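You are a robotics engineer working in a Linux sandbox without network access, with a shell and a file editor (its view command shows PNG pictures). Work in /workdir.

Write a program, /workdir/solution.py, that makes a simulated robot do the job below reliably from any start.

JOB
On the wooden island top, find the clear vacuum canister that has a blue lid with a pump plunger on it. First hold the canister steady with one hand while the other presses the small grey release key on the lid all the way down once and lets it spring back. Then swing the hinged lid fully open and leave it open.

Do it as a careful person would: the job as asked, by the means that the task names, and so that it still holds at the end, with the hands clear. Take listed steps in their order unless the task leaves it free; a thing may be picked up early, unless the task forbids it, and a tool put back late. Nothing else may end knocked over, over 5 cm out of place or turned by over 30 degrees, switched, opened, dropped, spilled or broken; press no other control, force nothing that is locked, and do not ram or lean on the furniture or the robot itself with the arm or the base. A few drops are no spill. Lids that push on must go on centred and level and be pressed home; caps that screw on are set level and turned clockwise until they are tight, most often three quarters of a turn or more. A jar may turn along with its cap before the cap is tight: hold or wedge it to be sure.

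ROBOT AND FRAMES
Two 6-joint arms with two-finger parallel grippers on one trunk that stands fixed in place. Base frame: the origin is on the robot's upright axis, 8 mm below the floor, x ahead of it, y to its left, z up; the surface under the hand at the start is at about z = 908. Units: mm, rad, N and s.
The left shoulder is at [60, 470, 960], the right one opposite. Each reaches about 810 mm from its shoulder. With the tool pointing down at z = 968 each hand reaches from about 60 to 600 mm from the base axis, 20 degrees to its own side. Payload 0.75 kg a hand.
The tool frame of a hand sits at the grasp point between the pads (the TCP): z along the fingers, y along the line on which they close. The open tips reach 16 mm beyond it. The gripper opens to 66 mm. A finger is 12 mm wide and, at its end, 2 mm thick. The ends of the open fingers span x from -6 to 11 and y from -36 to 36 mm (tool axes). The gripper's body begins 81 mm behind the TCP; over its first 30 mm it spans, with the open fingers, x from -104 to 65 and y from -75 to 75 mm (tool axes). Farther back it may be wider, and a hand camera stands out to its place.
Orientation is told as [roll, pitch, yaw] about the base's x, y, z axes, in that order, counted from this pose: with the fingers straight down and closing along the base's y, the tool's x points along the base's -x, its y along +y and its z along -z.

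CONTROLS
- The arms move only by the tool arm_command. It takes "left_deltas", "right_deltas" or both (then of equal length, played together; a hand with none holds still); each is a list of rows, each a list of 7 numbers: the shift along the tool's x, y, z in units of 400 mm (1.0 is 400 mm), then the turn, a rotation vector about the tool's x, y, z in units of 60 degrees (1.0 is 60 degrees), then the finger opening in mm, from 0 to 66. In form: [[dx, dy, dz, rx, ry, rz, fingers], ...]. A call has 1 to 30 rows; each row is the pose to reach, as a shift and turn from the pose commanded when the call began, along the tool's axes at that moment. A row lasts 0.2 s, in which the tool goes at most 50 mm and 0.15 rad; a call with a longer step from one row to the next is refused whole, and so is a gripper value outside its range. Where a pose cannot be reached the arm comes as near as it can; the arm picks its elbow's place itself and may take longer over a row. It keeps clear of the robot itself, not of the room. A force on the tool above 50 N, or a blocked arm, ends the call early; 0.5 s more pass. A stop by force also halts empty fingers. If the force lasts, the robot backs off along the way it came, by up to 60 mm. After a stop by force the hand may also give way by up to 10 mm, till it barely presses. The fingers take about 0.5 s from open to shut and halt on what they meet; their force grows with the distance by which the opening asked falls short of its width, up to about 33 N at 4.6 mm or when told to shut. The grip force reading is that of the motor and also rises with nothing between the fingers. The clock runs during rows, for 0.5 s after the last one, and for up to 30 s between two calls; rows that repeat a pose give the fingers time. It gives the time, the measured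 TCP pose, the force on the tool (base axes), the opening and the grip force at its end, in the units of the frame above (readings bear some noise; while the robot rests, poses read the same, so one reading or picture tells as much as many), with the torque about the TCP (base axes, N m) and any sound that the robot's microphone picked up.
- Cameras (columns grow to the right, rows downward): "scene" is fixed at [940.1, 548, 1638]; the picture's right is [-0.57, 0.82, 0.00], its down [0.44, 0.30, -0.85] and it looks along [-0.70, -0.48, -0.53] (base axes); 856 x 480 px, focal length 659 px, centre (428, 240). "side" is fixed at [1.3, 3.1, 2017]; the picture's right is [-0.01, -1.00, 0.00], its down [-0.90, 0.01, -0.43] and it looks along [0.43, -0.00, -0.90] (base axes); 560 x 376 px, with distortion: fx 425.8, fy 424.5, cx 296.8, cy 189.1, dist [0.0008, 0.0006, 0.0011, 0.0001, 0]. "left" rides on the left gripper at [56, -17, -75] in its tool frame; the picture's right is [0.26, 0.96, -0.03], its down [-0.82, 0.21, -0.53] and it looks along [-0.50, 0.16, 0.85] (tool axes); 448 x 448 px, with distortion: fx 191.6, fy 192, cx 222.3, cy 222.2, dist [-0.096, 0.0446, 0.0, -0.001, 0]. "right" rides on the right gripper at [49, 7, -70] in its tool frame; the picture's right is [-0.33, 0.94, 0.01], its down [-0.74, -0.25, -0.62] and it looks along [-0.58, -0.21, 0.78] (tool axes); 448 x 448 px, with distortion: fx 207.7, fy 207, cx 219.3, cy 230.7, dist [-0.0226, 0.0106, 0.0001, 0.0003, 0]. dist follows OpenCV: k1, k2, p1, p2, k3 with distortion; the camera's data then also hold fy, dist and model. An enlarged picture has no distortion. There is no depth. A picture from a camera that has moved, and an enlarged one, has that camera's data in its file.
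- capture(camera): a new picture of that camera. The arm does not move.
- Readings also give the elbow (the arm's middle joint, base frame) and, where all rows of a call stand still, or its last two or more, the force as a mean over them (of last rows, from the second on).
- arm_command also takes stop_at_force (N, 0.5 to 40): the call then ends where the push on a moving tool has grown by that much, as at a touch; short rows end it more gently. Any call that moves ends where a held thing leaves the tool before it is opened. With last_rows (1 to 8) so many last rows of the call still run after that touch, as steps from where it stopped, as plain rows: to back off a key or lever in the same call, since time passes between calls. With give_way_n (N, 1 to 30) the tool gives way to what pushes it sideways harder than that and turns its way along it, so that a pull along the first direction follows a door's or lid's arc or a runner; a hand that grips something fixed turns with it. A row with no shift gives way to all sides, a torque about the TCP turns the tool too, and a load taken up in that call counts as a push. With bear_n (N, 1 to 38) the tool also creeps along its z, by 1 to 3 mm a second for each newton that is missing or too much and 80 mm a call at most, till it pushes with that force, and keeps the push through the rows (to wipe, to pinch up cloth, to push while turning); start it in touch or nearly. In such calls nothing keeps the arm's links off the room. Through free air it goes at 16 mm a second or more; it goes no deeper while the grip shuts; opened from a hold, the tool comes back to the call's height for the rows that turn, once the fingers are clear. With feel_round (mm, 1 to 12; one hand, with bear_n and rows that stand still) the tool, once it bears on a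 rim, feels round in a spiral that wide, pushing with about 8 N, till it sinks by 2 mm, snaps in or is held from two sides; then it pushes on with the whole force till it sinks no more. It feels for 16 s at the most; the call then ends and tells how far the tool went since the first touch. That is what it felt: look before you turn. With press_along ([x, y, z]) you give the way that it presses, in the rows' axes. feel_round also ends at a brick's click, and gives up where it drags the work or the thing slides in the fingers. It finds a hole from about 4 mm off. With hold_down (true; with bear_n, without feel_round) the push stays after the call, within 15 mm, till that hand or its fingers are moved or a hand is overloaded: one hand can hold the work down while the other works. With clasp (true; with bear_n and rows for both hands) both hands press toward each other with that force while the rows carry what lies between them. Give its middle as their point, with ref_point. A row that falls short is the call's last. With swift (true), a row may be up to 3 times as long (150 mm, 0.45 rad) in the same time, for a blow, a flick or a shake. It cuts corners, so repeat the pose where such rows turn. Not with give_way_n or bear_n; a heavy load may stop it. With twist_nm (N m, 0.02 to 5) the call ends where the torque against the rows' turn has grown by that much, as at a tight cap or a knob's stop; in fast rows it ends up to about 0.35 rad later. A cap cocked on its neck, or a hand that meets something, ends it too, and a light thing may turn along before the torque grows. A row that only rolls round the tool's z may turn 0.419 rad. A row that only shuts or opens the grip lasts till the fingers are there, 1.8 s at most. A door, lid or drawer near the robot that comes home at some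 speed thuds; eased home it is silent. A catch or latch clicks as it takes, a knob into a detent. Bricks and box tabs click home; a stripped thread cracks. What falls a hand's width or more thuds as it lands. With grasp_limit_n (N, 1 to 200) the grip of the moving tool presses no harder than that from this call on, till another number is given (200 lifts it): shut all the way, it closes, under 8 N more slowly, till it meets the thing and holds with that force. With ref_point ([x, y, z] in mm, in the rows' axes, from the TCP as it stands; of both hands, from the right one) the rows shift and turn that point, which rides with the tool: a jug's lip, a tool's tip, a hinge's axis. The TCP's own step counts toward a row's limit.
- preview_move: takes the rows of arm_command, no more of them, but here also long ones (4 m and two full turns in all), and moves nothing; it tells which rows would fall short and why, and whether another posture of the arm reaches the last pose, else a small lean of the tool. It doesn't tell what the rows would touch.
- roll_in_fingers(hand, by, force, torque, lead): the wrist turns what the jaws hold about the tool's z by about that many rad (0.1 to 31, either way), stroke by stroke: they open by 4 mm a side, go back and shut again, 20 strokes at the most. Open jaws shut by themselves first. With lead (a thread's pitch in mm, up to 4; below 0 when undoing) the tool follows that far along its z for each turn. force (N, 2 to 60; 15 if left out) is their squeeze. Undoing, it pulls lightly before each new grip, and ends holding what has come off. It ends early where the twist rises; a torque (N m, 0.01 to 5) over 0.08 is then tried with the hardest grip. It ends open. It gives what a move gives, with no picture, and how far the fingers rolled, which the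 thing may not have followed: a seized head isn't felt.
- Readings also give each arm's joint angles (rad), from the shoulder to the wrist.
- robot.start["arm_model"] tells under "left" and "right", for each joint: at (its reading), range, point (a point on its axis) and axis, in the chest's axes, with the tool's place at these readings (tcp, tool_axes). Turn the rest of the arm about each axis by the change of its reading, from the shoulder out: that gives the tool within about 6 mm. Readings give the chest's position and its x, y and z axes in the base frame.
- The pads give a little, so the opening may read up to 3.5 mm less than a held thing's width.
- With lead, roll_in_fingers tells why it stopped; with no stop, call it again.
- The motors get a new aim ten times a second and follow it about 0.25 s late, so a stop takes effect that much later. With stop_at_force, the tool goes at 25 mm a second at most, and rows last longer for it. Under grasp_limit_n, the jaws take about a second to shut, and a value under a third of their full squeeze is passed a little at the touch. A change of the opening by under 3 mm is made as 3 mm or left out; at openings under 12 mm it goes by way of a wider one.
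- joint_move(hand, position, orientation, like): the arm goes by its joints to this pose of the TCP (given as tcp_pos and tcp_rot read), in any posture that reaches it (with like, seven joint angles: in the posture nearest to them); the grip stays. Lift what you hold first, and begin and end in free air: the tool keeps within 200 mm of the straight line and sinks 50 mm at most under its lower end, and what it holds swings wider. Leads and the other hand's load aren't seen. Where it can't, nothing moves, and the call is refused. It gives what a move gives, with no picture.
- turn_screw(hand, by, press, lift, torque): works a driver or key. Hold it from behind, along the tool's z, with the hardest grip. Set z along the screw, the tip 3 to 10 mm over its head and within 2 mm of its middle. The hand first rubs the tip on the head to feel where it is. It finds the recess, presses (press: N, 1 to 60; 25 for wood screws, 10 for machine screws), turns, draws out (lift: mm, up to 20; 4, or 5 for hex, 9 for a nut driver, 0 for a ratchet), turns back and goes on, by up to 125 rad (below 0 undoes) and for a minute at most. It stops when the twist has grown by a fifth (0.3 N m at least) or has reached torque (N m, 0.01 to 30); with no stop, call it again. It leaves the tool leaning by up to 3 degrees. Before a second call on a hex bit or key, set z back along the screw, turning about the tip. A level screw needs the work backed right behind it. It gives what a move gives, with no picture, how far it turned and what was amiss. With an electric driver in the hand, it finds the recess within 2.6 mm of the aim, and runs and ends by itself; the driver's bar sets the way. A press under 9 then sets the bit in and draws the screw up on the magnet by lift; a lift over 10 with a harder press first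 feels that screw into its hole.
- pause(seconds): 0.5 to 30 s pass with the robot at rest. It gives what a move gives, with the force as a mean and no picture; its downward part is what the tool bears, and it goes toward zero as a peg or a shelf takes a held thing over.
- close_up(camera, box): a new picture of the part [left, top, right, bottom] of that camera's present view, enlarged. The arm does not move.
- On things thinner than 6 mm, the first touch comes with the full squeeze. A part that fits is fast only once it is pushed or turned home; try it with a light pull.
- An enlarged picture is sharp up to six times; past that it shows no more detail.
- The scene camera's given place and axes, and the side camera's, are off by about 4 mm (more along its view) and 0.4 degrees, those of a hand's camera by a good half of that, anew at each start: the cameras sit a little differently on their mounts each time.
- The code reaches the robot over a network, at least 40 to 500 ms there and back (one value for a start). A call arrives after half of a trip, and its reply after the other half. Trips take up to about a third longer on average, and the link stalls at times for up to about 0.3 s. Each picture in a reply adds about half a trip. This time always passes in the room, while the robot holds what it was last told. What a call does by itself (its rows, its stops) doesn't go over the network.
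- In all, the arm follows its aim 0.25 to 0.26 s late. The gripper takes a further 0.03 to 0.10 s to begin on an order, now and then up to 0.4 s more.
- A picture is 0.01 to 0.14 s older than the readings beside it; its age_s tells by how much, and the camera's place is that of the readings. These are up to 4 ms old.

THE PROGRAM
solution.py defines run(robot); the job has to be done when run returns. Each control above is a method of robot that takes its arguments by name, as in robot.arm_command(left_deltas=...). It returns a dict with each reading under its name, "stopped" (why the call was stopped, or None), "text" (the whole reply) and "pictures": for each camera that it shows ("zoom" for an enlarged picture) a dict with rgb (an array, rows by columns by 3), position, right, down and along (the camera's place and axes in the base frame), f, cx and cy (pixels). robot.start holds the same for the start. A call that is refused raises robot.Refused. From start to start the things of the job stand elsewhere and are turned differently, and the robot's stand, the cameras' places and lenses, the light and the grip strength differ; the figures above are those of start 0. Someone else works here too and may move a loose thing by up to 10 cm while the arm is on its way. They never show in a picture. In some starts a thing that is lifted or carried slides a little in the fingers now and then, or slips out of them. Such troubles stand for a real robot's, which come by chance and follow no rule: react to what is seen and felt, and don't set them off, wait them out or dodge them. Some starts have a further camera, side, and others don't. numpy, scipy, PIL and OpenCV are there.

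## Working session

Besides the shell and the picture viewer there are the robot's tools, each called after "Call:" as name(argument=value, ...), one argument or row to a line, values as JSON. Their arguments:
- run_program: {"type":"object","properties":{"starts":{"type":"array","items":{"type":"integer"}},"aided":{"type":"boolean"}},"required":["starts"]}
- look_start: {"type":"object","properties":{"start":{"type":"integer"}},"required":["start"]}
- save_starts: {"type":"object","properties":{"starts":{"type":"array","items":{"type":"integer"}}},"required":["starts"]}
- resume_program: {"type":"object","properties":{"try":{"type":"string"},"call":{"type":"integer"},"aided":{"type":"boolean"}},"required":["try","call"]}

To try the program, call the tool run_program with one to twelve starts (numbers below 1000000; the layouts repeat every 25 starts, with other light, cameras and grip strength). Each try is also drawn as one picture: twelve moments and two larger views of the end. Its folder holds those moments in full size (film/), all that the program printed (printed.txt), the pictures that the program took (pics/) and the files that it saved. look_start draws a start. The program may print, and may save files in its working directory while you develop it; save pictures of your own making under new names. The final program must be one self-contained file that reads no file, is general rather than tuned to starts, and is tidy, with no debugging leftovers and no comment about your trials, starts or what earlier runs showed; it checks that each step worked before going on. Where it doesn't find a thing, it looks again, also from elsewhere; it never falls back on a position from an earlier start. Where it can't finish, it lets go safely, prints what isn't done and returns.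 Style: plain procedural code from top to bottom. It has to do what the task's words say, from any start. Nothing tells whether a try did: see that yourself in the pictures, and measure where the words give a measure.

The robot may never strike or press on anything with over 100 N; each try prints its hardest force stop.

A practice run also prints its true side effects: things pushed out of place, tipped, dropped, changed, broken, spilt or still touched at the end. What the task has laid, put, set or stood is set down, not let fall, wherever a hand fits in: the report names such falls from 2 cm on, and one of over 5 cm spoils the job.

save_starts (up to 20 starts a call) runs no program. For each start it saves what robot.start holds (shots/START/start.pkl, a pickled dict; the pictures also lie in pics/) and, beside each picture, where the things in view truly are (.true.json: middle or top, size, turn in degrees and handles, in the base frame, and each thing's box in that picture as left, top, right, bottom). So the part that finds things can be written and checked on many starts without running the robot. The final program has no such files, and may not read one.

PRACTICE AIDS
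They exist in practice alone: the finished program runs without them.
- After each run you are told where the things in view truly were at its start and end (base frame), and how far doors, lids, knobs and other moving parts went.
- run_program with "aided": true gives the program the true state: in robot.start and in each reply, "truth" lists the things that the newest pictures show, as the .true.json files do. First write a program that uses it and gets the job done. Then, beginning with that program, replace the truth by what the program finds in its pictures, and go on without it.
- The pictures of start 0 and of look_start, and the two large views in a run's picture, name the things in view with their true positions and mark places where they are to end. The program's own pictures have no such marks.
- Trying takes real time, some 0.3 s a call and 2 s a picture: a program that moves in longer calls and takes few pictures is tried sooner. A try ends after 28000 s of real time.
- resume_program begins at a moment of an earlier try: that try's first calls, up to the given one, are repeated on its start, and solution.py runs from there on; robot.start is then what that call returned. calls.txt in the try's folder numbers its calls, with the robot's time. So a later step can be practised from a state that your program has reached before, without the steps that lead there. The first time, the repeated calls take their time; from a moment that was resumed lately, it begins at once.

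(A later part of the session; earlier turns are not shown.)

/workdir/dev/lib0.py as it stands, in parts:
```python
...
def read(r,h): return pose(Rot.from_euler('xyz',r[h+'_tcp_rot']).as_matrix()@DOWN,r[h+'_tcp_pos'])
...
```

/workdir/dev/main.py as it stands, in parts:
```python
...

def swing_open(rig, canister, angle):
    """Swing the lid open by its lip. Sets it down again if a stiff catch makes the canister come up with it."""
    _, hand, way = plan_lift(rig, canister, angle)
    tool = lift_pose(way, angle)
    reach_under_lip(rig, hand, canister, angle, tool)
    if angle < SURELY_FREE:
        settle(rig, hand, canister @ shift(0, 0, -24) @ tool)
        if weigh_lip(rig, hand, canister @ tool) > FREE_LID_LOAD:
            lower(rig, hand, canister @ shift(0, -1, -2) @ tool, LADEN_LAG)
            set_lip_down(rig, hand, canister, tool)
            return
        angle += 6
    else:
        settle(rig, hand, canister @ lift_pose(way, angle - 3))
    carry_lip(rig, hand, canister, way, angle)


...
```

```bash
cd /workdir && for d in runs/048_*; do echo == $d; grep -c "" $d/trace.txt; grep "ease_o" $d/trace.txt | head -8 | cut -c1-220; cat $d/printed.txt | tail -5 | cut -c1-200; done
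```

```text
== runs/048_start119
180
66.9 l ease_o<clear_ 5 [ 46.2 -37.1 102. ] F [-7 10 -2] op 0.0 25.6 key 0.6 lid -0.0 [530.0, 14.0, 933.0] -138.0 0  
68.8 l ease_o<clear_ 5 [ 46.2 -38.1 111.8] F [-8 12 -7] op 0.0 25.8 key -0.0 lid -0.0 [530.0, 14.0, 933.0] -138.0 0  
78.0 r ease_o<clear_ 6 [86.1 42.8 49.2] [39.3 42.  95.7] F [-6 -1 -7] op 66.0 0.0 key -0.0 lid -0.0 [530.0, 14.0, 933.0] -138.0 0  
79.9 r ease_o<clear_ 5 [85.5 43.2 60.6] [ 37.9  42.6 106.3] F [ 0  1 -8] op 66.0 0.1 key -0.0 lid -0.0 [530.0, 14.0, 933.0] -138.0 0  
200.1 l ease_o<set_li 3 [ -0.6 -61.8  80.6] [ -0.5 -35.4 140.1] F [-6  0  0] op 65.0 0.1 key -0.0 lid 3.3 [530.0, 15.0, 933.0] -138.0 0  
201.5 l ease_o<set_li 2 [ -0.6 -61.9  80.9] [ -0.5 -35.  140.4] F [-6  2 -1] op 65.3 0.1 key -0.0 lid 3.3 [530.0, 15.0, 933.0] -138.0 0  
202.7 l ease_o<set_li 1 [ -0.7 -62.2  81. ] [ -0.6 -35.  140.4] F [ 0  0 -2] op 65.3 0.1 key -0.0 lid 3.4 [530.0, 15.0, 933.0] -138.0 0  
203.8 l ease_o<set_li 1 [ -0.6 -63.2  81.2] [ -0.5 -35.3 140.7] F [-2  0 -6] op 65.7 0.1 key -0.0 lid 3.4 [529.0, 16.0, 933.0] -138.0 0  
The lid is still in its catch, so its lip gets a tap.
Done: the key was pressed and the lid stands open by 100 degrees.
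== runs/048_start121
276
50.2 r ease_o<clear_ 6 [ 50.6 -34.3 101.9] F [-7 -3 12] op 0.0 17.1 key 1.6 lid -0.0 [451.0, -51.0, 947.0] 21.0 0  
51.8 r ease_o<clear_ 5 [ 49.3 -35.9 102.5] F [-16  -7   1] op 0.0 17.6 key -0.0 lid -0.0 [451.0, -51.0, 947.0] 21.0 0  
53.3 r ease_o<clear_ 5 [ 50.3 -36.6 108.1] F [-16  -7  -4] op 0.0 17.5 key -0.0 lid -0.0 [451.0, -51.0, 947.0] 21.0 0  
61.0 l ease_o<clear_ 6 [-86.1  42.   49.5] [-39.5  42.1  95.9] F [-4  8 -7] op 65.8 0.1 key -0.0 lid -0.0 [451.0, -51.0, 947.0] 21.0 0  
62.5 l ease_o<clear_ 5 [-85.7  42.7  62.4] [-39.   42.2 108.8] F [ 0  2 -9] op 65.8 0.1 key -0.0 lid -0.0 [451.0, -51.0, 947.0] 21.0 0  
231.9 r ease_o<set_li 3 [-46.  -63.7  82.9] [-46.  -36.7 142.6] F [-3  0 -5] op 65.5 0.2 key -0.0 lid 3.2 [443.0, -47.0, 947.0] 15.0 0  
232.9 r ease_o<set_li 2 [-47.3 -64.1  83. ] [-46.5 -36.7 142.8] F [-2  1 -8] op 65.8 0.1 key -0.0 lid 3.1 [443.0, -47.0, 947.0] 15.0 0  
233.9 r ease_o<set_li 2 [-47.7 -64.7  83. ] [-46.6 -36.8 143. ] F [ -1   1 -10] op 66.1 0.0 key -0.0 lid 3.1 [443.0, -47.0, 947.0] 15.0 0  
The lid is still in its catch, so its lip gets a tap.
The lid is still in its catch, so its lip gets a tap.
The lid is still in its catch, so its lip gets a tap.
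Done: the key was pressed and the lid stands open by 100 degrees.
== runs/048_start122
216
58.0 r ease_o<clear_ 6 [ 46.1 -38.2 100. ] F [-8 -9 -2] op 0.0 25.5 key 0.9 lid -0.0 [501.0, -72.0, 930.0] -139.0 0  
59.6 r ease_o<clear_ 5 [ 47.5 -36.8 110.1] F [ -8 -11  -7] op 0.0 25.1 key -0.0 lid -0.0 [501.0, -72.0, 930.0] -139.0 0  
67.1 l ease_o<clear_ 6 [-85.1 -41.7  69.9] [-31.1 -42.2 107.6] F [-3  2 -8] op 65.8 0.1 key -0.0 lid -0.0 [501.0, -72.0, 930.0] -139.0 0  
68.6 l ease_o<clear_ 5 [-84.9 -41.   83.1] [-31.1 -41.2 120.9] F [ 1  0 -9] op 65.8 0.0 key -0.0 lid -0.0 [501.0, -72.0, 930.0] -139.0 0  
The lid is still in its catch, so its lip gets a tap.
The lid is still in its catch, so its lip gets a tap.
Done: the key was pressed and the lid stands open by 100 degrees.
== runs/048_start123
179
55.6 l ease_o<clear_ 6 [ 47.9 -37.4 102.1] F [-9  9 -2] op 0.0 16.0 key -0.0 lid -0.0 [525.0, 34.0, 950.0] -159.0 0  
57.2 l ease_o<clear_ 5 [ 47.8 -37.1 116.5] F [-10  12  -6] op 0.0 16.0 key -0.0 lid -0.0 [525.0, 34.0, 950.0] -159.0 0  
65.0 r ease_o<clear_ 5 [43.2 74.3 50.4] [43.2 28.  96.8] F [-9 -6 -6] op 65.6 0.1 key -0.0 lid -0.0 [524.0, 35.0, 950.0] -159.0 0  
66.7 r ease_o<clear_ 5 [43.4 73.9 58.8] [ 42.4  27.4 105.1] F [ -3   0 -10] op 65.6 0.0 key -0.0 lid -0.0 [524.0, 35.0, 950.0] -159.0 0  
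68.4 r ease_o<clear_ 5 [42.8 73.8 77.1] [ 41.9  27.3 123.4] F [ -1   1 -10] op 65.6 0.1 key -0.0 lid -0.0 [524.0, 35.0, 950.0] -159.0 0  
158.0 l ease_o<set_li 3 [ 19.7 -61.2  79.8] [ 19.6 -34.2 139. ] F [-2 -1 -4] op 65.1 0.1 key -0.0 lid 3.1 [524.0, 36.0, 950.0] -160.0 0  
159.1 l ease_o<set_li 2 [ 19.6 -61.5  80.1] [ 19.6 -33.8 139.6] F [-2  0 -4] op 65.6 0.2 key -0.0 lid 3.2 [524.0, 37.0, 950.0] -160.0 0  
160.2 l ease_o<set_li 2 [ 19.7 -62.   80.3] [ 19.6 -33.6 139.8] F [-2  0 -8] op 65.9 0.1 key -0.0 lid 3.2 [524.0, 37.0, 950.0] -160.0 0  
The lid is still in its catch, so its lip gets a tap.
Done: the key was pressed and the lid stands open by 99 degrees.
```

```bash
cd /workdir && cp dev/main.py solution.py && cp dev/main.py dev/main_v049.py && awk 'length>120{print FILENAME": "FNR": "length}' solution.py; python - <<'E'
import ast,re
src=open('/workdir/solution.py').read()
t=ast.parse(src)
names=[]
for n in t.body:
    if isinstance(n,ast.FunctionDef): names.append(n.name)
    elif isinstance(n,ast.Assign):
        for x in n.targets:
            names+= [e.id for e in (x.elts if isinstance(x,ast.Tuple) else [x])]
print('unused:',[n for n in names if len(re.findall(r'\b'+n+r'\b',src))<2])
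print([w for w in ('truth','open(','trace','pickle','imwrite') if w in src.replace('swing_open(','')])
E
```

```text
unused: []
[]
```

Call:
run_program(
  starts=[169,168,157,150,151,153,154,161,162,163,165,166],
)

```text
start 169: the program ran to its end; ended at 332 s after 223 calls; force stops 0; side effects: none; picture: runs/049_start169/film.png
truly, at the start (base frame, mm): vacuum canister middle [530.0, 14.0, 933.0], turned -138.0 degrees; vacuum release key middle [466.0, 10.0, 988.0], slid to -0.0 (shut 0.0, open 3.0); vacuum canister lid middle [526.0, 18.0, 981.0], turned to -0.0 degrees (shut 0.0, open 100.0); whey protein pouch middle [652.0, 387.0, 996.0], turned -142.0 degrees
truly, at the end (base frame, mm): vacuum canister middle [534.0, 10.0, 933.0], turned -139.0 degrees; vacuum release key middle [557.0, -94.0, 1083.0], slid to -0.0 (shut 0.0, open 3.0); vacuum canister lid middle [587.0, -52.0, 1051.0], turned to 100.0 degrees (shut 0.0, open 100.0); whey protein pouch middle [652.0, 387.0, 996.0], turned -142.0 degrees
truly, parts that move: vacuum release key slides from 0 (shut) to 3 (open) mm: -0 at the start, -0 to 3 on the way, -0 at the end; vacuum canister lid turns from 0 (shut) to 100 (open) degrees: -0 at the start, -0 to 100 on the way, 100 at the end; vacuum pump plunger slides from 0 (shut) to 40 (open) mm: -0 at the start, -0 to -0 on the way, -0 at the end; island left drawer slides from 0 (shut) to 300 (open) mm: 0 at the start, 0 to 0 on the way, 0 at the end
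The lid is still in its catch, so its lip gets a tap.
The lid is still in its catch, so its lip gets a tap.
Done: the key was pressed and the lid stands open by 100 degrees.

start 168: the program ran to its end; ended at 277 s after 221 calls; force stops 0; side effects: none; picture: runs/049_start168/film.png
truly, at the start (base frame, mm): vacuum canister middle [529.0, 207.0, 935.0], turned 13.0 degrees; vacuum release key middle [586.0, 179.0, 990.0], slid to -0.0 (shut 0.0, open 3.0); vacuum canister lid middle [530.0, 201.0, 983.0], turned to -0.0 degrees (shut 0.0, open 100.0); vacuum pump plunger middle [529.0, 207.0, 1082.0], slid to -0.0 (shut 0.0, open 40.0)
truly, at the end (base frame, mm): vacuum canister middle [529.0, 211.0, 935.0], turned 12.0 degrees; vacuum release key middle [558.0, 313.0, 1085.0], slid to -0.0 (shut 0.0, open 3.0); vacuum canister lid middle [512.0, 290.0, 1053.0], turned to 100.0 degrees (shut 0.0, open 100.0); vacuum pump plunger middle [492.0, 385.0, 1029.0], slid to -0.0 (shut 0.0, open 40.0)
truly, parts that move: vacuum release key slides from 0 (shut) to 3 (open) mm: -0 at the start, -0 to 3 on the way, -0 at the end; vacuum canister lid turns from 0 (shut) to 100 (open) degrees: -0 at the start, -0 to 100 on the way, 100 at the end; vacuum pump plunger slides from 0 (shut) to 40 (open) mm: -0 at the start, -0 to -0 on the way, -0 at the end; island left drawer slides from 0 (shut) to 300 (open) mm: 0 at the start, 0 to 0 on the way, 0 at the end
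The lid is still in its catch, so its lip gets a tap.
The lid is still in its catch, so its lip gets a tap.
The lid is still in its catch, so its lip gets a tap.
Done: the key was pressed and the lid stands open by 100 degrees.

start 157: the program ran to its end; ended at 293 s after 252 calls; force stops 0; side effects: none; picture: runs/049_start157/film.png
truly, at the start (base frame, mm): vacuum canister middle [470.0, -106.0, 935.0], turned 154.0 degrees; vacuum release key middle [443.0, -48.0, 990.0], slid to -0.0 (shut 0.0, open 3.0); vacuum canister lid middle [472.0, -101.0, 983.0], turned to -0.0 degrees (shut 0.0, open 100.0); green shaker lid middle [580.0, -508.0, 1086.0], turned -96.0 degrees; green shaker bottle middle [580.0, -508.0, 977.0], turned -96.0 degrees; powder scoop middle [594.0, -370.0, 902.0], turned -91.0 degrees; vacuum pump plunger middle [470.0, -106.0, 1082.0], slid to -0.0 (shut 0.0, open 40.0); protein tub lid middle [708.0, -537.0, 1010.0], turned -96.0 degrees
truly, at the end (base frame, mm): vacuum canister middle [473.0, -108.0, 935.0], turned 152.0 degrees; vacuum release key middle [385.0, -169.0, 1085.0], slid to -0.0 (shut 0.0, open 3.0); vacuum canister lid middle [435.0, -180.0, 1052.0], turned to 100.0 degrees (shut 0.0, open 100.0); vacuum pump plunger middle [390.0, -266.0, 1029.0], slid to -0.0 (shut 0.0, open 40.0); green shaker lid middle [580.0, -508.0, 1086.0], turned -96.0 degrees; green shaker bottle middle [580.0, -508.0, 977.0], turned -96.0 degrees; powder scoop middle [594.0, -370.0, 902.0], turned -91.0 degrees; protein tub lid middle [708.0, -537.0, 1010.0], turned -96.0 degrees
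truly, parts that move: vacuum release key slides from 0 (shut) to 3 (open) mm: -0 at the start, -0 to 3 on the way, -0 at the end; vacuum canister lid turns from 0 (shut) to 100 (open) degrees: -0 at the start, -0 to 100 on the way, 100 at the end; vacuum pump plunger slides from 0 (shut) to 40 (open) mm: -0 at the start, -0 to -0 on the way, -0 at the end; kitchen scale tare button slides from 0 (shut) to 2 (open) mm: -0 at the start, -0 to -0 on the way, -0 at the end; island left drawer slides from 0 (shut) to 300 (open) mm: 0 at the start, 0 to 0 on the way, 0 at the end
The lid is still in its catch, so its lip gets a tap.
The lid is still in its catch, so its lip gets a tap.
Done: the key was pressed and the lid stands open by 100 degrees.

start 150: the program ran to its end; ended at 143 s after 100 calls; force stops 0; side effects: none; picture: runs/049_start150/film.png
truly, at the start (base frame, mm): vacuum canister middle [474.0, 55.0, 948.0], turned -157.0 degrees; vacuum release key middle [412.0, 73.0, 1003.0], slid to -0.0 (shut 0.0, open 3.0); vacuum canister lid middle [471.0, 61.0, 996.0], turned to -0.0 degrees (shut 0.0, open 100.0); kitchen scale tare button middle [543.0, -463.0, 927.0], slid to -0.0 (shut 0.0, open 2.0); green shaker lid middle [596.0, -209.0, 1099.0], turned -92.0 degrees; kitchen scale middle [631.0, -410.0, 917.0], turned -92.0 degrees; orange half middle [568.0, -694.0, 926.0], turned -92.0 degrees; island right drawer middle [455.0, -420.0, 765.0], slid to 0.0 (shut 0.0, open 300.0); green shaker bottle middle [596.0, -209.0, 990.0], turned -92.0 degrees; juice glass middle [676.0, -577.0, 951.0], turned -92.0 degrees
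truly, at the end (base frame, mm): vacuum canister middle [480.0, 49.0, 948.0], turned -158.0 degrees; vacuum release key middle [468.0, -58.0, 1098.0], slid to -0.0 (shut 0.0, open 3.0); vacuum canister lid middle [510.0, -27.0, 1066.0], turned to 100.0 degrees (shut 0.0, open 100.0); kitchen scale tare button middle [543.0, -463.0, 927.0], slid to -0.0 (shut 0.0, open 2.0); green shaker lid middle [596.0, -209.0, 1099.0], turned -92.0 degrees; kitchen scale middle [631.0, -410.0, 917.0], turned -92.0 degrees; orange half middle [568.0, -694.0, 926.0], turned -92.0 degrees; island right drawer middle [455.0, -420.0, 765.0], slid to 0.0 (shut 0.0, open 300.0); green shaker bottle middle [596.0, -209.0, 990.0], turned -92.0 degrees; juice glass middle [676.0, -577.0, 951.0], turned -92.0 degrees
truly, parts that move: vacuum release key slides from 0 (shut) to 3 (open) mm: -0 at the start, -0 to 3 on the way, -0 at the end; vacuum canister lid turns from 0 (shut) to 100 (open) degrees: -0 at the start, -0 to 100 on the way, 100 at the end; kitchen scale tare button slides from 0 (shut) to 2 (open) mm: -0 at the start, -0 to -0 on the way, -0 at the end; island right drawer slides from 0 (shut) to 300 (open) mm: 0 at the start, 0 to 0 on the way, 0 at the end; vacuum pump plunger slides from 0 (shut) to 40 (open) mm: -0 at the start, -0 to -0 on the way, -0 at the end; island left drawer slides from 0 (shut) to 300 (open) mm: 0 at the start, 0 to 0 on the way, 0 at the end
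Done: the key was pressed and the lid stands open by 100 degrees.

start 151: the program ran to its end; ended at 253 s after 187 calls; force stops 0; side effects: none; picture: runs/049_start151/film.png
truly, at the start (base frame, mm): vacuum canister middle [442.0, -52.0, 943.0], turned -169.0 degrees; vacuum release key middle [385.0, -23.0, 998.0], slid to -0.0 (shut 0.0, open 3.0); vacuum canister lid middle [441.0, -46.0, 991.0], turned to -0.0 degrees (shut 0.0, open 100.0); kitchen scale tare button middle [519.0, -520.0, 922.0], slid to -0.0 (shut 0.0, open 2.0); green shaker lid middle [588.0, -286.0, 1095.0], turned -120.0 degrees; green shaker bottle middle [588.0, -286.0, 986.0], turned -120.0 degrees; kitchen scale middle [611.0, -475.0, 912.0], turned -96.0 degrees; island right drawer middle [434.0, -471.0, 760.0], slid to 0.0 (shut 0.0, open 300.0); orange half middle [526.0, -752.0, 921.0], turned -96.0 degrees; juice glass middle [643.0, -644.0, 946.0], turned -96.0 degrees; vacuum pump plunger middle [442.0, -52.0, 1090.0], slid to -0.0 (shut 0.0, open 40.0)
truly, at the end (base frame, mm): vacuum canister middle [443.0, -48.0, 943.0], turned -170.0 degrees; vacuum release key middle [410.0, -150.0, 1093.0], slid to -0.0 (shut 0.0, open 3.0); vacuum canister lid middle [457.0, -129.0, 1061.0], turned to 100.0 degrees (shut 0.0, open 100.0); vacuum pump plunger middle [473.0, -224.0, 1037.0], slid to -0.0 (shut 0.0, open 40.0); kitchen scale tare button middle [519.0, -520.0, 922.0], slid to -0.0 (shut 0.0, open 2.0); green shaker lid middle [588.0, -286.0, 1095.0], turned -120.0 degrees; green shaker bottle middle [588.0, -286.0, 986.0], turned -120.0 degrees; kitchen scale middle [611.0, -475.0, 912.0], turned -96.0 degrees; island right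 drawer middle [434.0, -471.0, 760.0], slid to 0.0 (shut 0.0, open 300.0); orange half middle [526.0, -752.0, 921.0], turned -96.0 degrees; juice glass middle [643.0, -644.0, 946.0], turned -96.0 degrees
truly, parts that move: vacuum release key slides from 0 (shut) to 3 (open) mm: -0 at the start, -0 to 3 on the way, -0 at the end; vacuum canister lid turns from 0 (shut) to 100 (open) degrees: -0 at the start, -0 to 100 on the way, 100 at the end; kitchen scale tare button slides from 0 (shut) to 2 (open) mm: -0 at the start, -0 to -0 on the way, -0 at the end; island right drawer slides from 0 (shut) to 300 (open) mm: 0 at the start, 0 to 0 on the way, 0 at the end; vacuum pump plunger slides from 0 (shut) to 40 (open) mm: -0 at the start, -0 to -0 on the way, -0 at the end; island left drawer slides from 0 (shut) to 300 (open) mm: 0 at the start, 0 to 0 on the way, 0 at the end
The lid is still in its catch, so its lip gets a tap.
Done: the key was pressed and the lid stands open by 100 degrees.

start 153: the program ran to its end; ended at 277 s after 202 calls; force stops 0; side effects: none; picture: runs/049_start153/film.png
truly, at the start (base frame, mm): vacuum canister middle [481.0, 16.0, 944.0], turned -117.0 degrees; vacuum release key middle [422.0, -10.0, 999.0], slid to -0.0 (shut 0.0, open 3.0); vacuum canister lid middle [475.0, 19.0, 992.0], turned to -0.0 degrees (shut 0.0, open 100.0); green shaker lid middle [603.0, -493.0, 1095.0], turned -90.0 degrees; green shaker bottle middle [603.0, -493.0, 986.0], turned -90.0 degrees; powder scoop middle [603.0, -355.0, 912.0], turned -85.0 degrees; kitchen scale tare button middle [555.0, -748.0, 923.0], slid to -0.0 (shut 0.0, open 2.0)
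truly, at the end (base frame, mm): vacuum canister middle [494.0, 9.0, 944.0], turned -113.0 degrees; vacuum release key middle [561.0, -74.0, 1094.0], slid to -0.0 (shut 0.0, open 3.0); vacuum canister lid middle [569.0, -23.0, 1062.0], turned to 99.9 degrees (shut 0.0, open 100.0); green shaker lid middle [603.0, -493.0, 1095.0], turned -90.0 degrees; green shaker bottle middle [603.0, -493.0, 986.0], turned -90.0 degrees; powder scoop middle [603.0, -355.0, 912.0], turned -85.0 degrees; kitchen scale tare button middle [555.0, -748.0, 923.0], slid to -0.0 (shut 0.0, open 2.0)
truly, parts that move: vacuum release key slides from 0 (shut) to 3 (open) mm: -0 at the start, -0 to 3 on the way, -0 at the end; vacuum canister lid turns from 0 (shut) to 100 (open) degrees: -0 at the start, -0 to 99.9 on the way, 99.9 at the end; kitchen scale tare button slides from 0 (shut) to 2 (open) mm: -0 at the start, -0 to -0 on the way, -0 at the end; vacuum pump plunger slides from 0 (shut) to 40 (open) mm: -0 at the start, -0 to -0 on the way, -0 at the end; island left drawer slides from 0 (shut) to 300 (open) mm: 0 at the start, 0 to 0 on the way, 0 at the end
The lid is still in its catch, so its lip gets a tap.
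Done: the key was pressed and the lid stands open by 100 degrees.

start 154: the program ran to its end; ended at 118 s after 100 calls; force stops 0; side effects: none; picture: runs/049_start154/film.png
truly, at the start (base frame, mm): vacuum canister middle [500.0, 36.0, 940.0], turned -174.0 degrees; vacuum release key middle [446.0, 71.0, 995.0], slid to -0.0 (shut 0.0, open 3.0); vacuum canister lid middle [499.0, 42.0, 988.0], turned to -0.0 degrees (shut 0.0, open 100.0); green shaker lid middle [660.0, -326.0, 1091.0], turned -84.0 degrees; green shaker bottle middle [660.0, -326.0, 982.0], turned -84.0 degrees; kitchen scale tare button middle [639.0, -584.0, 919.0], slid to -0.0 (shut 0.0, open 2.0)
truly, at the end (base frame, mm): vacuum canister middle [501.0, 35.0, 940.0], turned -174.0 degrees; vacuum release key middle [462.0, -65.0, 1090.0], slid to -0.0 (shut 0.0, open 3.0); vacuum canister lid middle [510.0, -47.0, 1057.0], turned to 100.0 degrees (shut 0.0, open 100.0); green shaker lid middle [660.0, -326.0, 1091.0], turned -84.0 degrees; vacuum pump plunger middle [521.0, -143.0, 1034.0], slid to -0.0 (shut 0.0, open 40.0); green shaker bottle middle [660.0, -326.0, 982.0], turned -84.0 degrees; kitchen scale tare button middle [639.0, -584.0, 919.0], slid to -0.0 (shut 0.0, open 2.0)
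truly, parts that move: vacuum release key slides from 0 (shut) to 3 (open) mm: -0 at the start, -0 to 3 on the way, -0 at the end; vacuum canister lid turns from 0 (shut) to 100 (open) degrees: -0 at the start, -0 to 100 on the way, 100 at the end; kitchen scale tare button slides from 0 (shut) to 2 (open) mm: -0 at the start, -0 to -0 on the way, -0 at the end; vacuum pump plunger slides from 0 (shut) to 40 (open) mm: -0 at the start, -0 to -0 on the way, -0 at the end; island left drawer slides from 0 (shut) to 300 (open) mm: 0 at the start, 0 to 0 on the way, 0 at the end
Done: the key was pressed and the lid stands open by 100 degrees.

start 161: the program ran to its end; ended at 224 s after 195 calls; force stops 0; side effects: none; picture: runs/049_start161/film.png
truly, at the start (base frame, mm): vacuum canister middle [478.0, 18.0, 945.0], turned -55.0 degrees; vacuum release key middle [473.0, -46.0, 1000.0], slid to -0.0 (shut 0.0, open 3.0); vacuum canister lid middle [473.0, 14.0, 993.0], turned to -0.0 degrees (shut 0.0, open 100.0); kitchen scale tare button middle [608.0, -535.0, 924.0], slid to -0.0 (shut 0.0, open 2.0); green shaker lid middle [684.0, -288.0, 1096.0], turned -97.0 degrees
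truly, at the end (base frame, mm): vacuum canister middle [476.0, 17.0, 945.0], turned -56.0 degrees; vacuum release key middle [582.0, 29.0, 1095.0], slid to -0.0 (shut 0.0, open 3.0); vacuum canister lid middle [543.0, 63.0, 1062.0], turned to 100.0 degrees (shut 0.0, open 100.0); kitchen scale tare button middle [608.0, -535.0, 924.0], slid to -0.0 (shut 0.0, open 2.0); green shaker lid middle [684.0, -288.0, 1096.0], turned -97.0 degrees
truly, parts that move: vacuum release key slides from 0 (shut) to 3 (open) mm: -0 at the start, -0 to 3 on the way, -0 at the end; vacuum canister lid turns from 0 (shut) to 100 (open) degrees: -0 at the start, -0 to 100 on the way, 100 at the end; kitchen scale tare button slides from 0 (shut) to 2 (open) mm: -0 at the start, -0 to -0 on the way, -0 at the end; vacuum pump plunger slides from 0 (shut) to 40 (open) mm: -0 at the start, -0 to -0 on the way, -0 at the end; island left drawer slides from 0 (shut) to 300 (open) mm: 0 at the start, 0 to 0 on the way, 0 at the end
The lid is still in its catch, so its lip gets a tap.
Done: the key was pressed and the lid stands open by 100 degrees.

start 162: the program ran to its end; ended at 182 s after 175 calls; force stops 0; side effects: none; picture: runs/049_start162/film.png
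truly, at the start (base frame, mm): vacuum canister middle [475.0, -59.0, 940.0], turned 25.0 degrees; vacuum release key middle [537.0, -74.0, 995.0], slid to -0.0 (shut 0.0, open 3.0); vacuum canister lid middle [477.0, -64.0, 989.0], turned to -0.0 degrees (shut 0.0, open 100.0); green shaker lid middle [576.0, -529.0, 1092.0], turned -97.0 degrees; green shaker bottle middle [576.0, -529.0, 983.0], turned -97.0 degrees; powder scoop middle [590.0, -391.0, 908.0], turned -91.0 degrees; protein tub lid middle [703.0, -559.0, 1016.0], turned -97.0 degrees; kitchen scale tare button middle [501.0, -777.0, 920.0], slid to -0.0 (shut 0.0, open 2.0)
truly, at the end (base frame, mm): vacuum canister middle [476.0, -62.0, 940.0], turned 25.0 degrees; vacuum release key middle [482.0, 44.0, 1090.0], slid to -0.0 (shut 0.0, open 3.0); vacuum canister lid middle [442.0, 12.0, 1058.0], turned to 100.0 degrees (shut 0.0, open 100.0); green shaker lid middle [576.0, -529.0, 1092.0], turned -97.0 degrees; green shaker bottle middle [576.0, -529.0, 983.0], turned -97.0 degrees; powder scoop middle [590.0, -391.0, 908.0], turned -91.0 degrees; vacuum pump plunger middle [402.0, 100.0, 1035.0], slid to -0.0 (shut 0.0, open 40.0); kitchen scale tare button middle [501.0, -777.0, 920.0], slid to -0.0 (shut 0.0, open 2.0); protein tub lid middle [703.0, -559.0, 1016.0], turned -97.0 degrees
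truly, parts that move: vacuum release key slides from 0 (shut) to 3 (open) mm: -0 at the start, -0 to 3 on the way, -0 at the end; vacuum canister lid turns from 0 (shut) to 100 (open) degrees: -0 at the start, -0 to 100 on the way, 100 at the end; kitchen scale tare button slides from 0 (shut) to 2 (open) mm: -0 at the start, -0 to -0 on the way, -0 at the end; vacuum pump plunger slides from 0 (shut) to 40 (open) mm: -0 at the start, -0 to -0 on the way, -0 at the end; island left drawer slides from 0 (shut) to 300 (open) mm: 0 at the start, 0 to 0 on the way, 0 at the end
The lid is still in its catch, so its lip gets a tap.
Done: the key was pressed and the lid stands open by 100 degrees.

start 163: the program ran to its end; ended at 156 s after 103 calls; force stops 0; side effects: none; picture: runs/049_start163/film.png
truly, at the start (base frame, mm): vacuum canister middle [449.0, -8.0, 934.0], turned 11.0 degrees; vacuum release key middle [506.0, -38.0, 989.0], slid to -0.0 (shut 0.0, open 3.0); vacuum canister lid middle [451.0, -14.0, 982.0], turned to -0.0 degrees (shut 0.0, open 100.0); kitchen scale tare button middle [619.0, -448.0, 913.0], slid to -0.0 (shut 0.0, open 2.0)
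truly, at the end (base frame, mm): vacuum canister middle [450.0, -8.0, 934.0], turned 11.0 degrees; vacuum release key middle [481.0, 94.0, 1084.0], slid to -0.0 (shut 0.0, open 3.0); vacuum canister lid middle [435.0, 72.0, 1052.0], turned to 100.0 degrees (shut 0.0, open 100.0); vacuum pump plunger middle [417.0, 167.0, 1028.0], slid to -0.0 (shut 0.0, open 40.0); kitchen scale tare button middle [619.0, -448.0, 913.0], slid to -0.0 (shut 0.0, open 2.0)
truly, parts that move: vacuum release key slides from 0 (shut) to 3 (open) mm: -0 at the start, -0 to 3 on the way, -0 at the end; vacuum canister lid turns from 0 (shut) to 100 (open) degrees: -0 at the start, -0 to 100 on the way, 100 at the end; kitchen scale tare button slides from 0 (shut) to 2 (open) mm: -0 at the start, -0 to -0 on the way, -0 at the end; vacuum pump plunger slides from 0 (shut) to 40 (open) mm: -0 at the start, -0 to -0 on the way, -0 at the end; island left drawer slides from 0 (shut) to 300 (open) mm: 0 at the start, 0 to 0 on the way, 0 at the end; island right drawer slides from 0 (shut) to 300 (open) mm: 0 at the start, 0 to 0 on the way, 0 at the end
Done: the key was pressed and the lid stands open by 100 degrees.

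start 165: the program ran to its end; ended at 258 s after 187 calls; force stops 0; side effects: none; picture: runs/049_start165/film.png
truly, at the start (base frame, mm): vacuum canister middle [476.0, -13.0, 943.0], turned -25.0 degrees; vacuum release key middle [504.0, -70.0, 998.0], slid to -0.0 (shut 0.0, open 3.0); vacuum canister lid middle [473.0, -18.0, 991.0], turned to -0.0 degrees (shut 0.0, open 100.0); green shaker lid middle [681.0, -407.0, 1094.0], turned -86.0 degrees; green shaker bottle middle [681.0, -407.0, 985.0], turned -86.0 degrees
truly, at the end (base frame, mm): vacuum canister middle [474.0, -16.0, 943.0], turned -24.0 degrees; vacuum release key middle [559.0, 50.0, 1092.0], slid to -0.0 (shut 0.0, open 3.0); vacuum canister lid middle [508.0, 59.0, 1060.0], turned to 100.0 degrees (shut 0.0, open 100.0); green shaker lid middle [681.0, -407.0, 1094.0], turned -86.0 degrees; vacuum pump plunger middle [548.0, 147.0, 1037.0], slid to -0.0 (shut 0.0, open 40.0); green shaker bottle middle [681.0, -407.0, 985.0], turned -86.0 degrees
truly, parts that move: vacuum release key slides from 0 (shut) to 3 (open) mm: -0 at the start, -0 to 3 on the way, -0 at the end; vacuum canister lid turns from 0 (shut) to 100 (open) degrees: -0 at the start, -0 to 100 on the way, 100 at the end; vacuum pump plunger slides from 0 (shut) to 40 (open) mm: -0 at the start, -0 to -0 on the way, -0 at the end; island left drawer slides from 0 (shut) to 300 (open) mm: 0 at the start, 0 to 0 on the way, 0 at the end
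The lid is still in its catch, so its lip gets a tap.
Done: the key was pressed and the lid stands open by 100 degrees.

start 166: the program ran to its end; ended at 151 s after 149 calls; force stops 0; side effects: none; picture: runs/049_start166/film.png
truly, at the start (base frame, mm): vacuum canister middle [453.0, 112.0, 934.0], turned 158.0 degrees; vacuum release key middle [421.0, 167.0, 989.0], slid to -0.0 (shut 0.0, open 3.0); vacuum canister lid middle [455.0, 117.0, 982.0], turned to -0.0 degrees (shut 0.0, open 100.0); vacuum pump plunger middle [453.0, 112.0, 1081.0], slid to -0.0 (shut 0.0, open 40.0); green shaker lid middle [632.0, -400.0, 1086.0], turned -91.0 degrees; green shaker bottle middle [632.0, -400.0, 977.0], turned -91.0 degrees; kitchen scale tare button middle [581.0, -654.0, 913.0], slid to -0.0 (shut 0.0, open 2.0)
truly, at the end (base frame, mm): vacuum canister middle [452.0, 112.0, 934.0], turned 159.0 degrees; vacuum release key middle [372.0, 41.0, 1084.0], slid to -0.0 (shut 0.0, open 3.0); vacuum canister lid middle [424.0, 36.0, 1052.0], turned to 100.0 degrees (shut 0.0, open 100.0); green shaker lid middle [632.0, -400.0, 1086.0], turned -91.0 degrees; green shaker bottle middle [632.0, -400.0, 977.0], turned -91.0 degrees; vacuum pump plunger middle [390.0, -55.0, 1028.0], slid to -0.0 (shut 0.0, open 40.0); kitchen scale tare button middle [581.0, -654.0, 913.0], slid to -0.0 (shut 0.0, open 2.0)
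truly, parts that move: vacuum release key slides from 0 (shut) to 3 (open) mm: -0 at the start, -0 to 3 on the way, -0 at the end; vacuum canister lid turns from 0 (shut) to 100 (open) degrees: -0 at the start, -0 to 100 on the way, 100 at the end; vacuum pump plunger slides from 0 (shut) to 40 (open) mm: -0 at the start, -0 to -0 on the way, -0 at the end; kitchen scale tare button slides from 0 (shut) to 2 (open) mm: -0 at the start, -0 to -0 on the way, -0 at the end; island left drawer slides from 0 (shut) to 300 (open) mm: 0 at the start, 0 to 0 on the way, 0 at the end
Done: the key was pressed and the lid stands open by 101 degrees.
```

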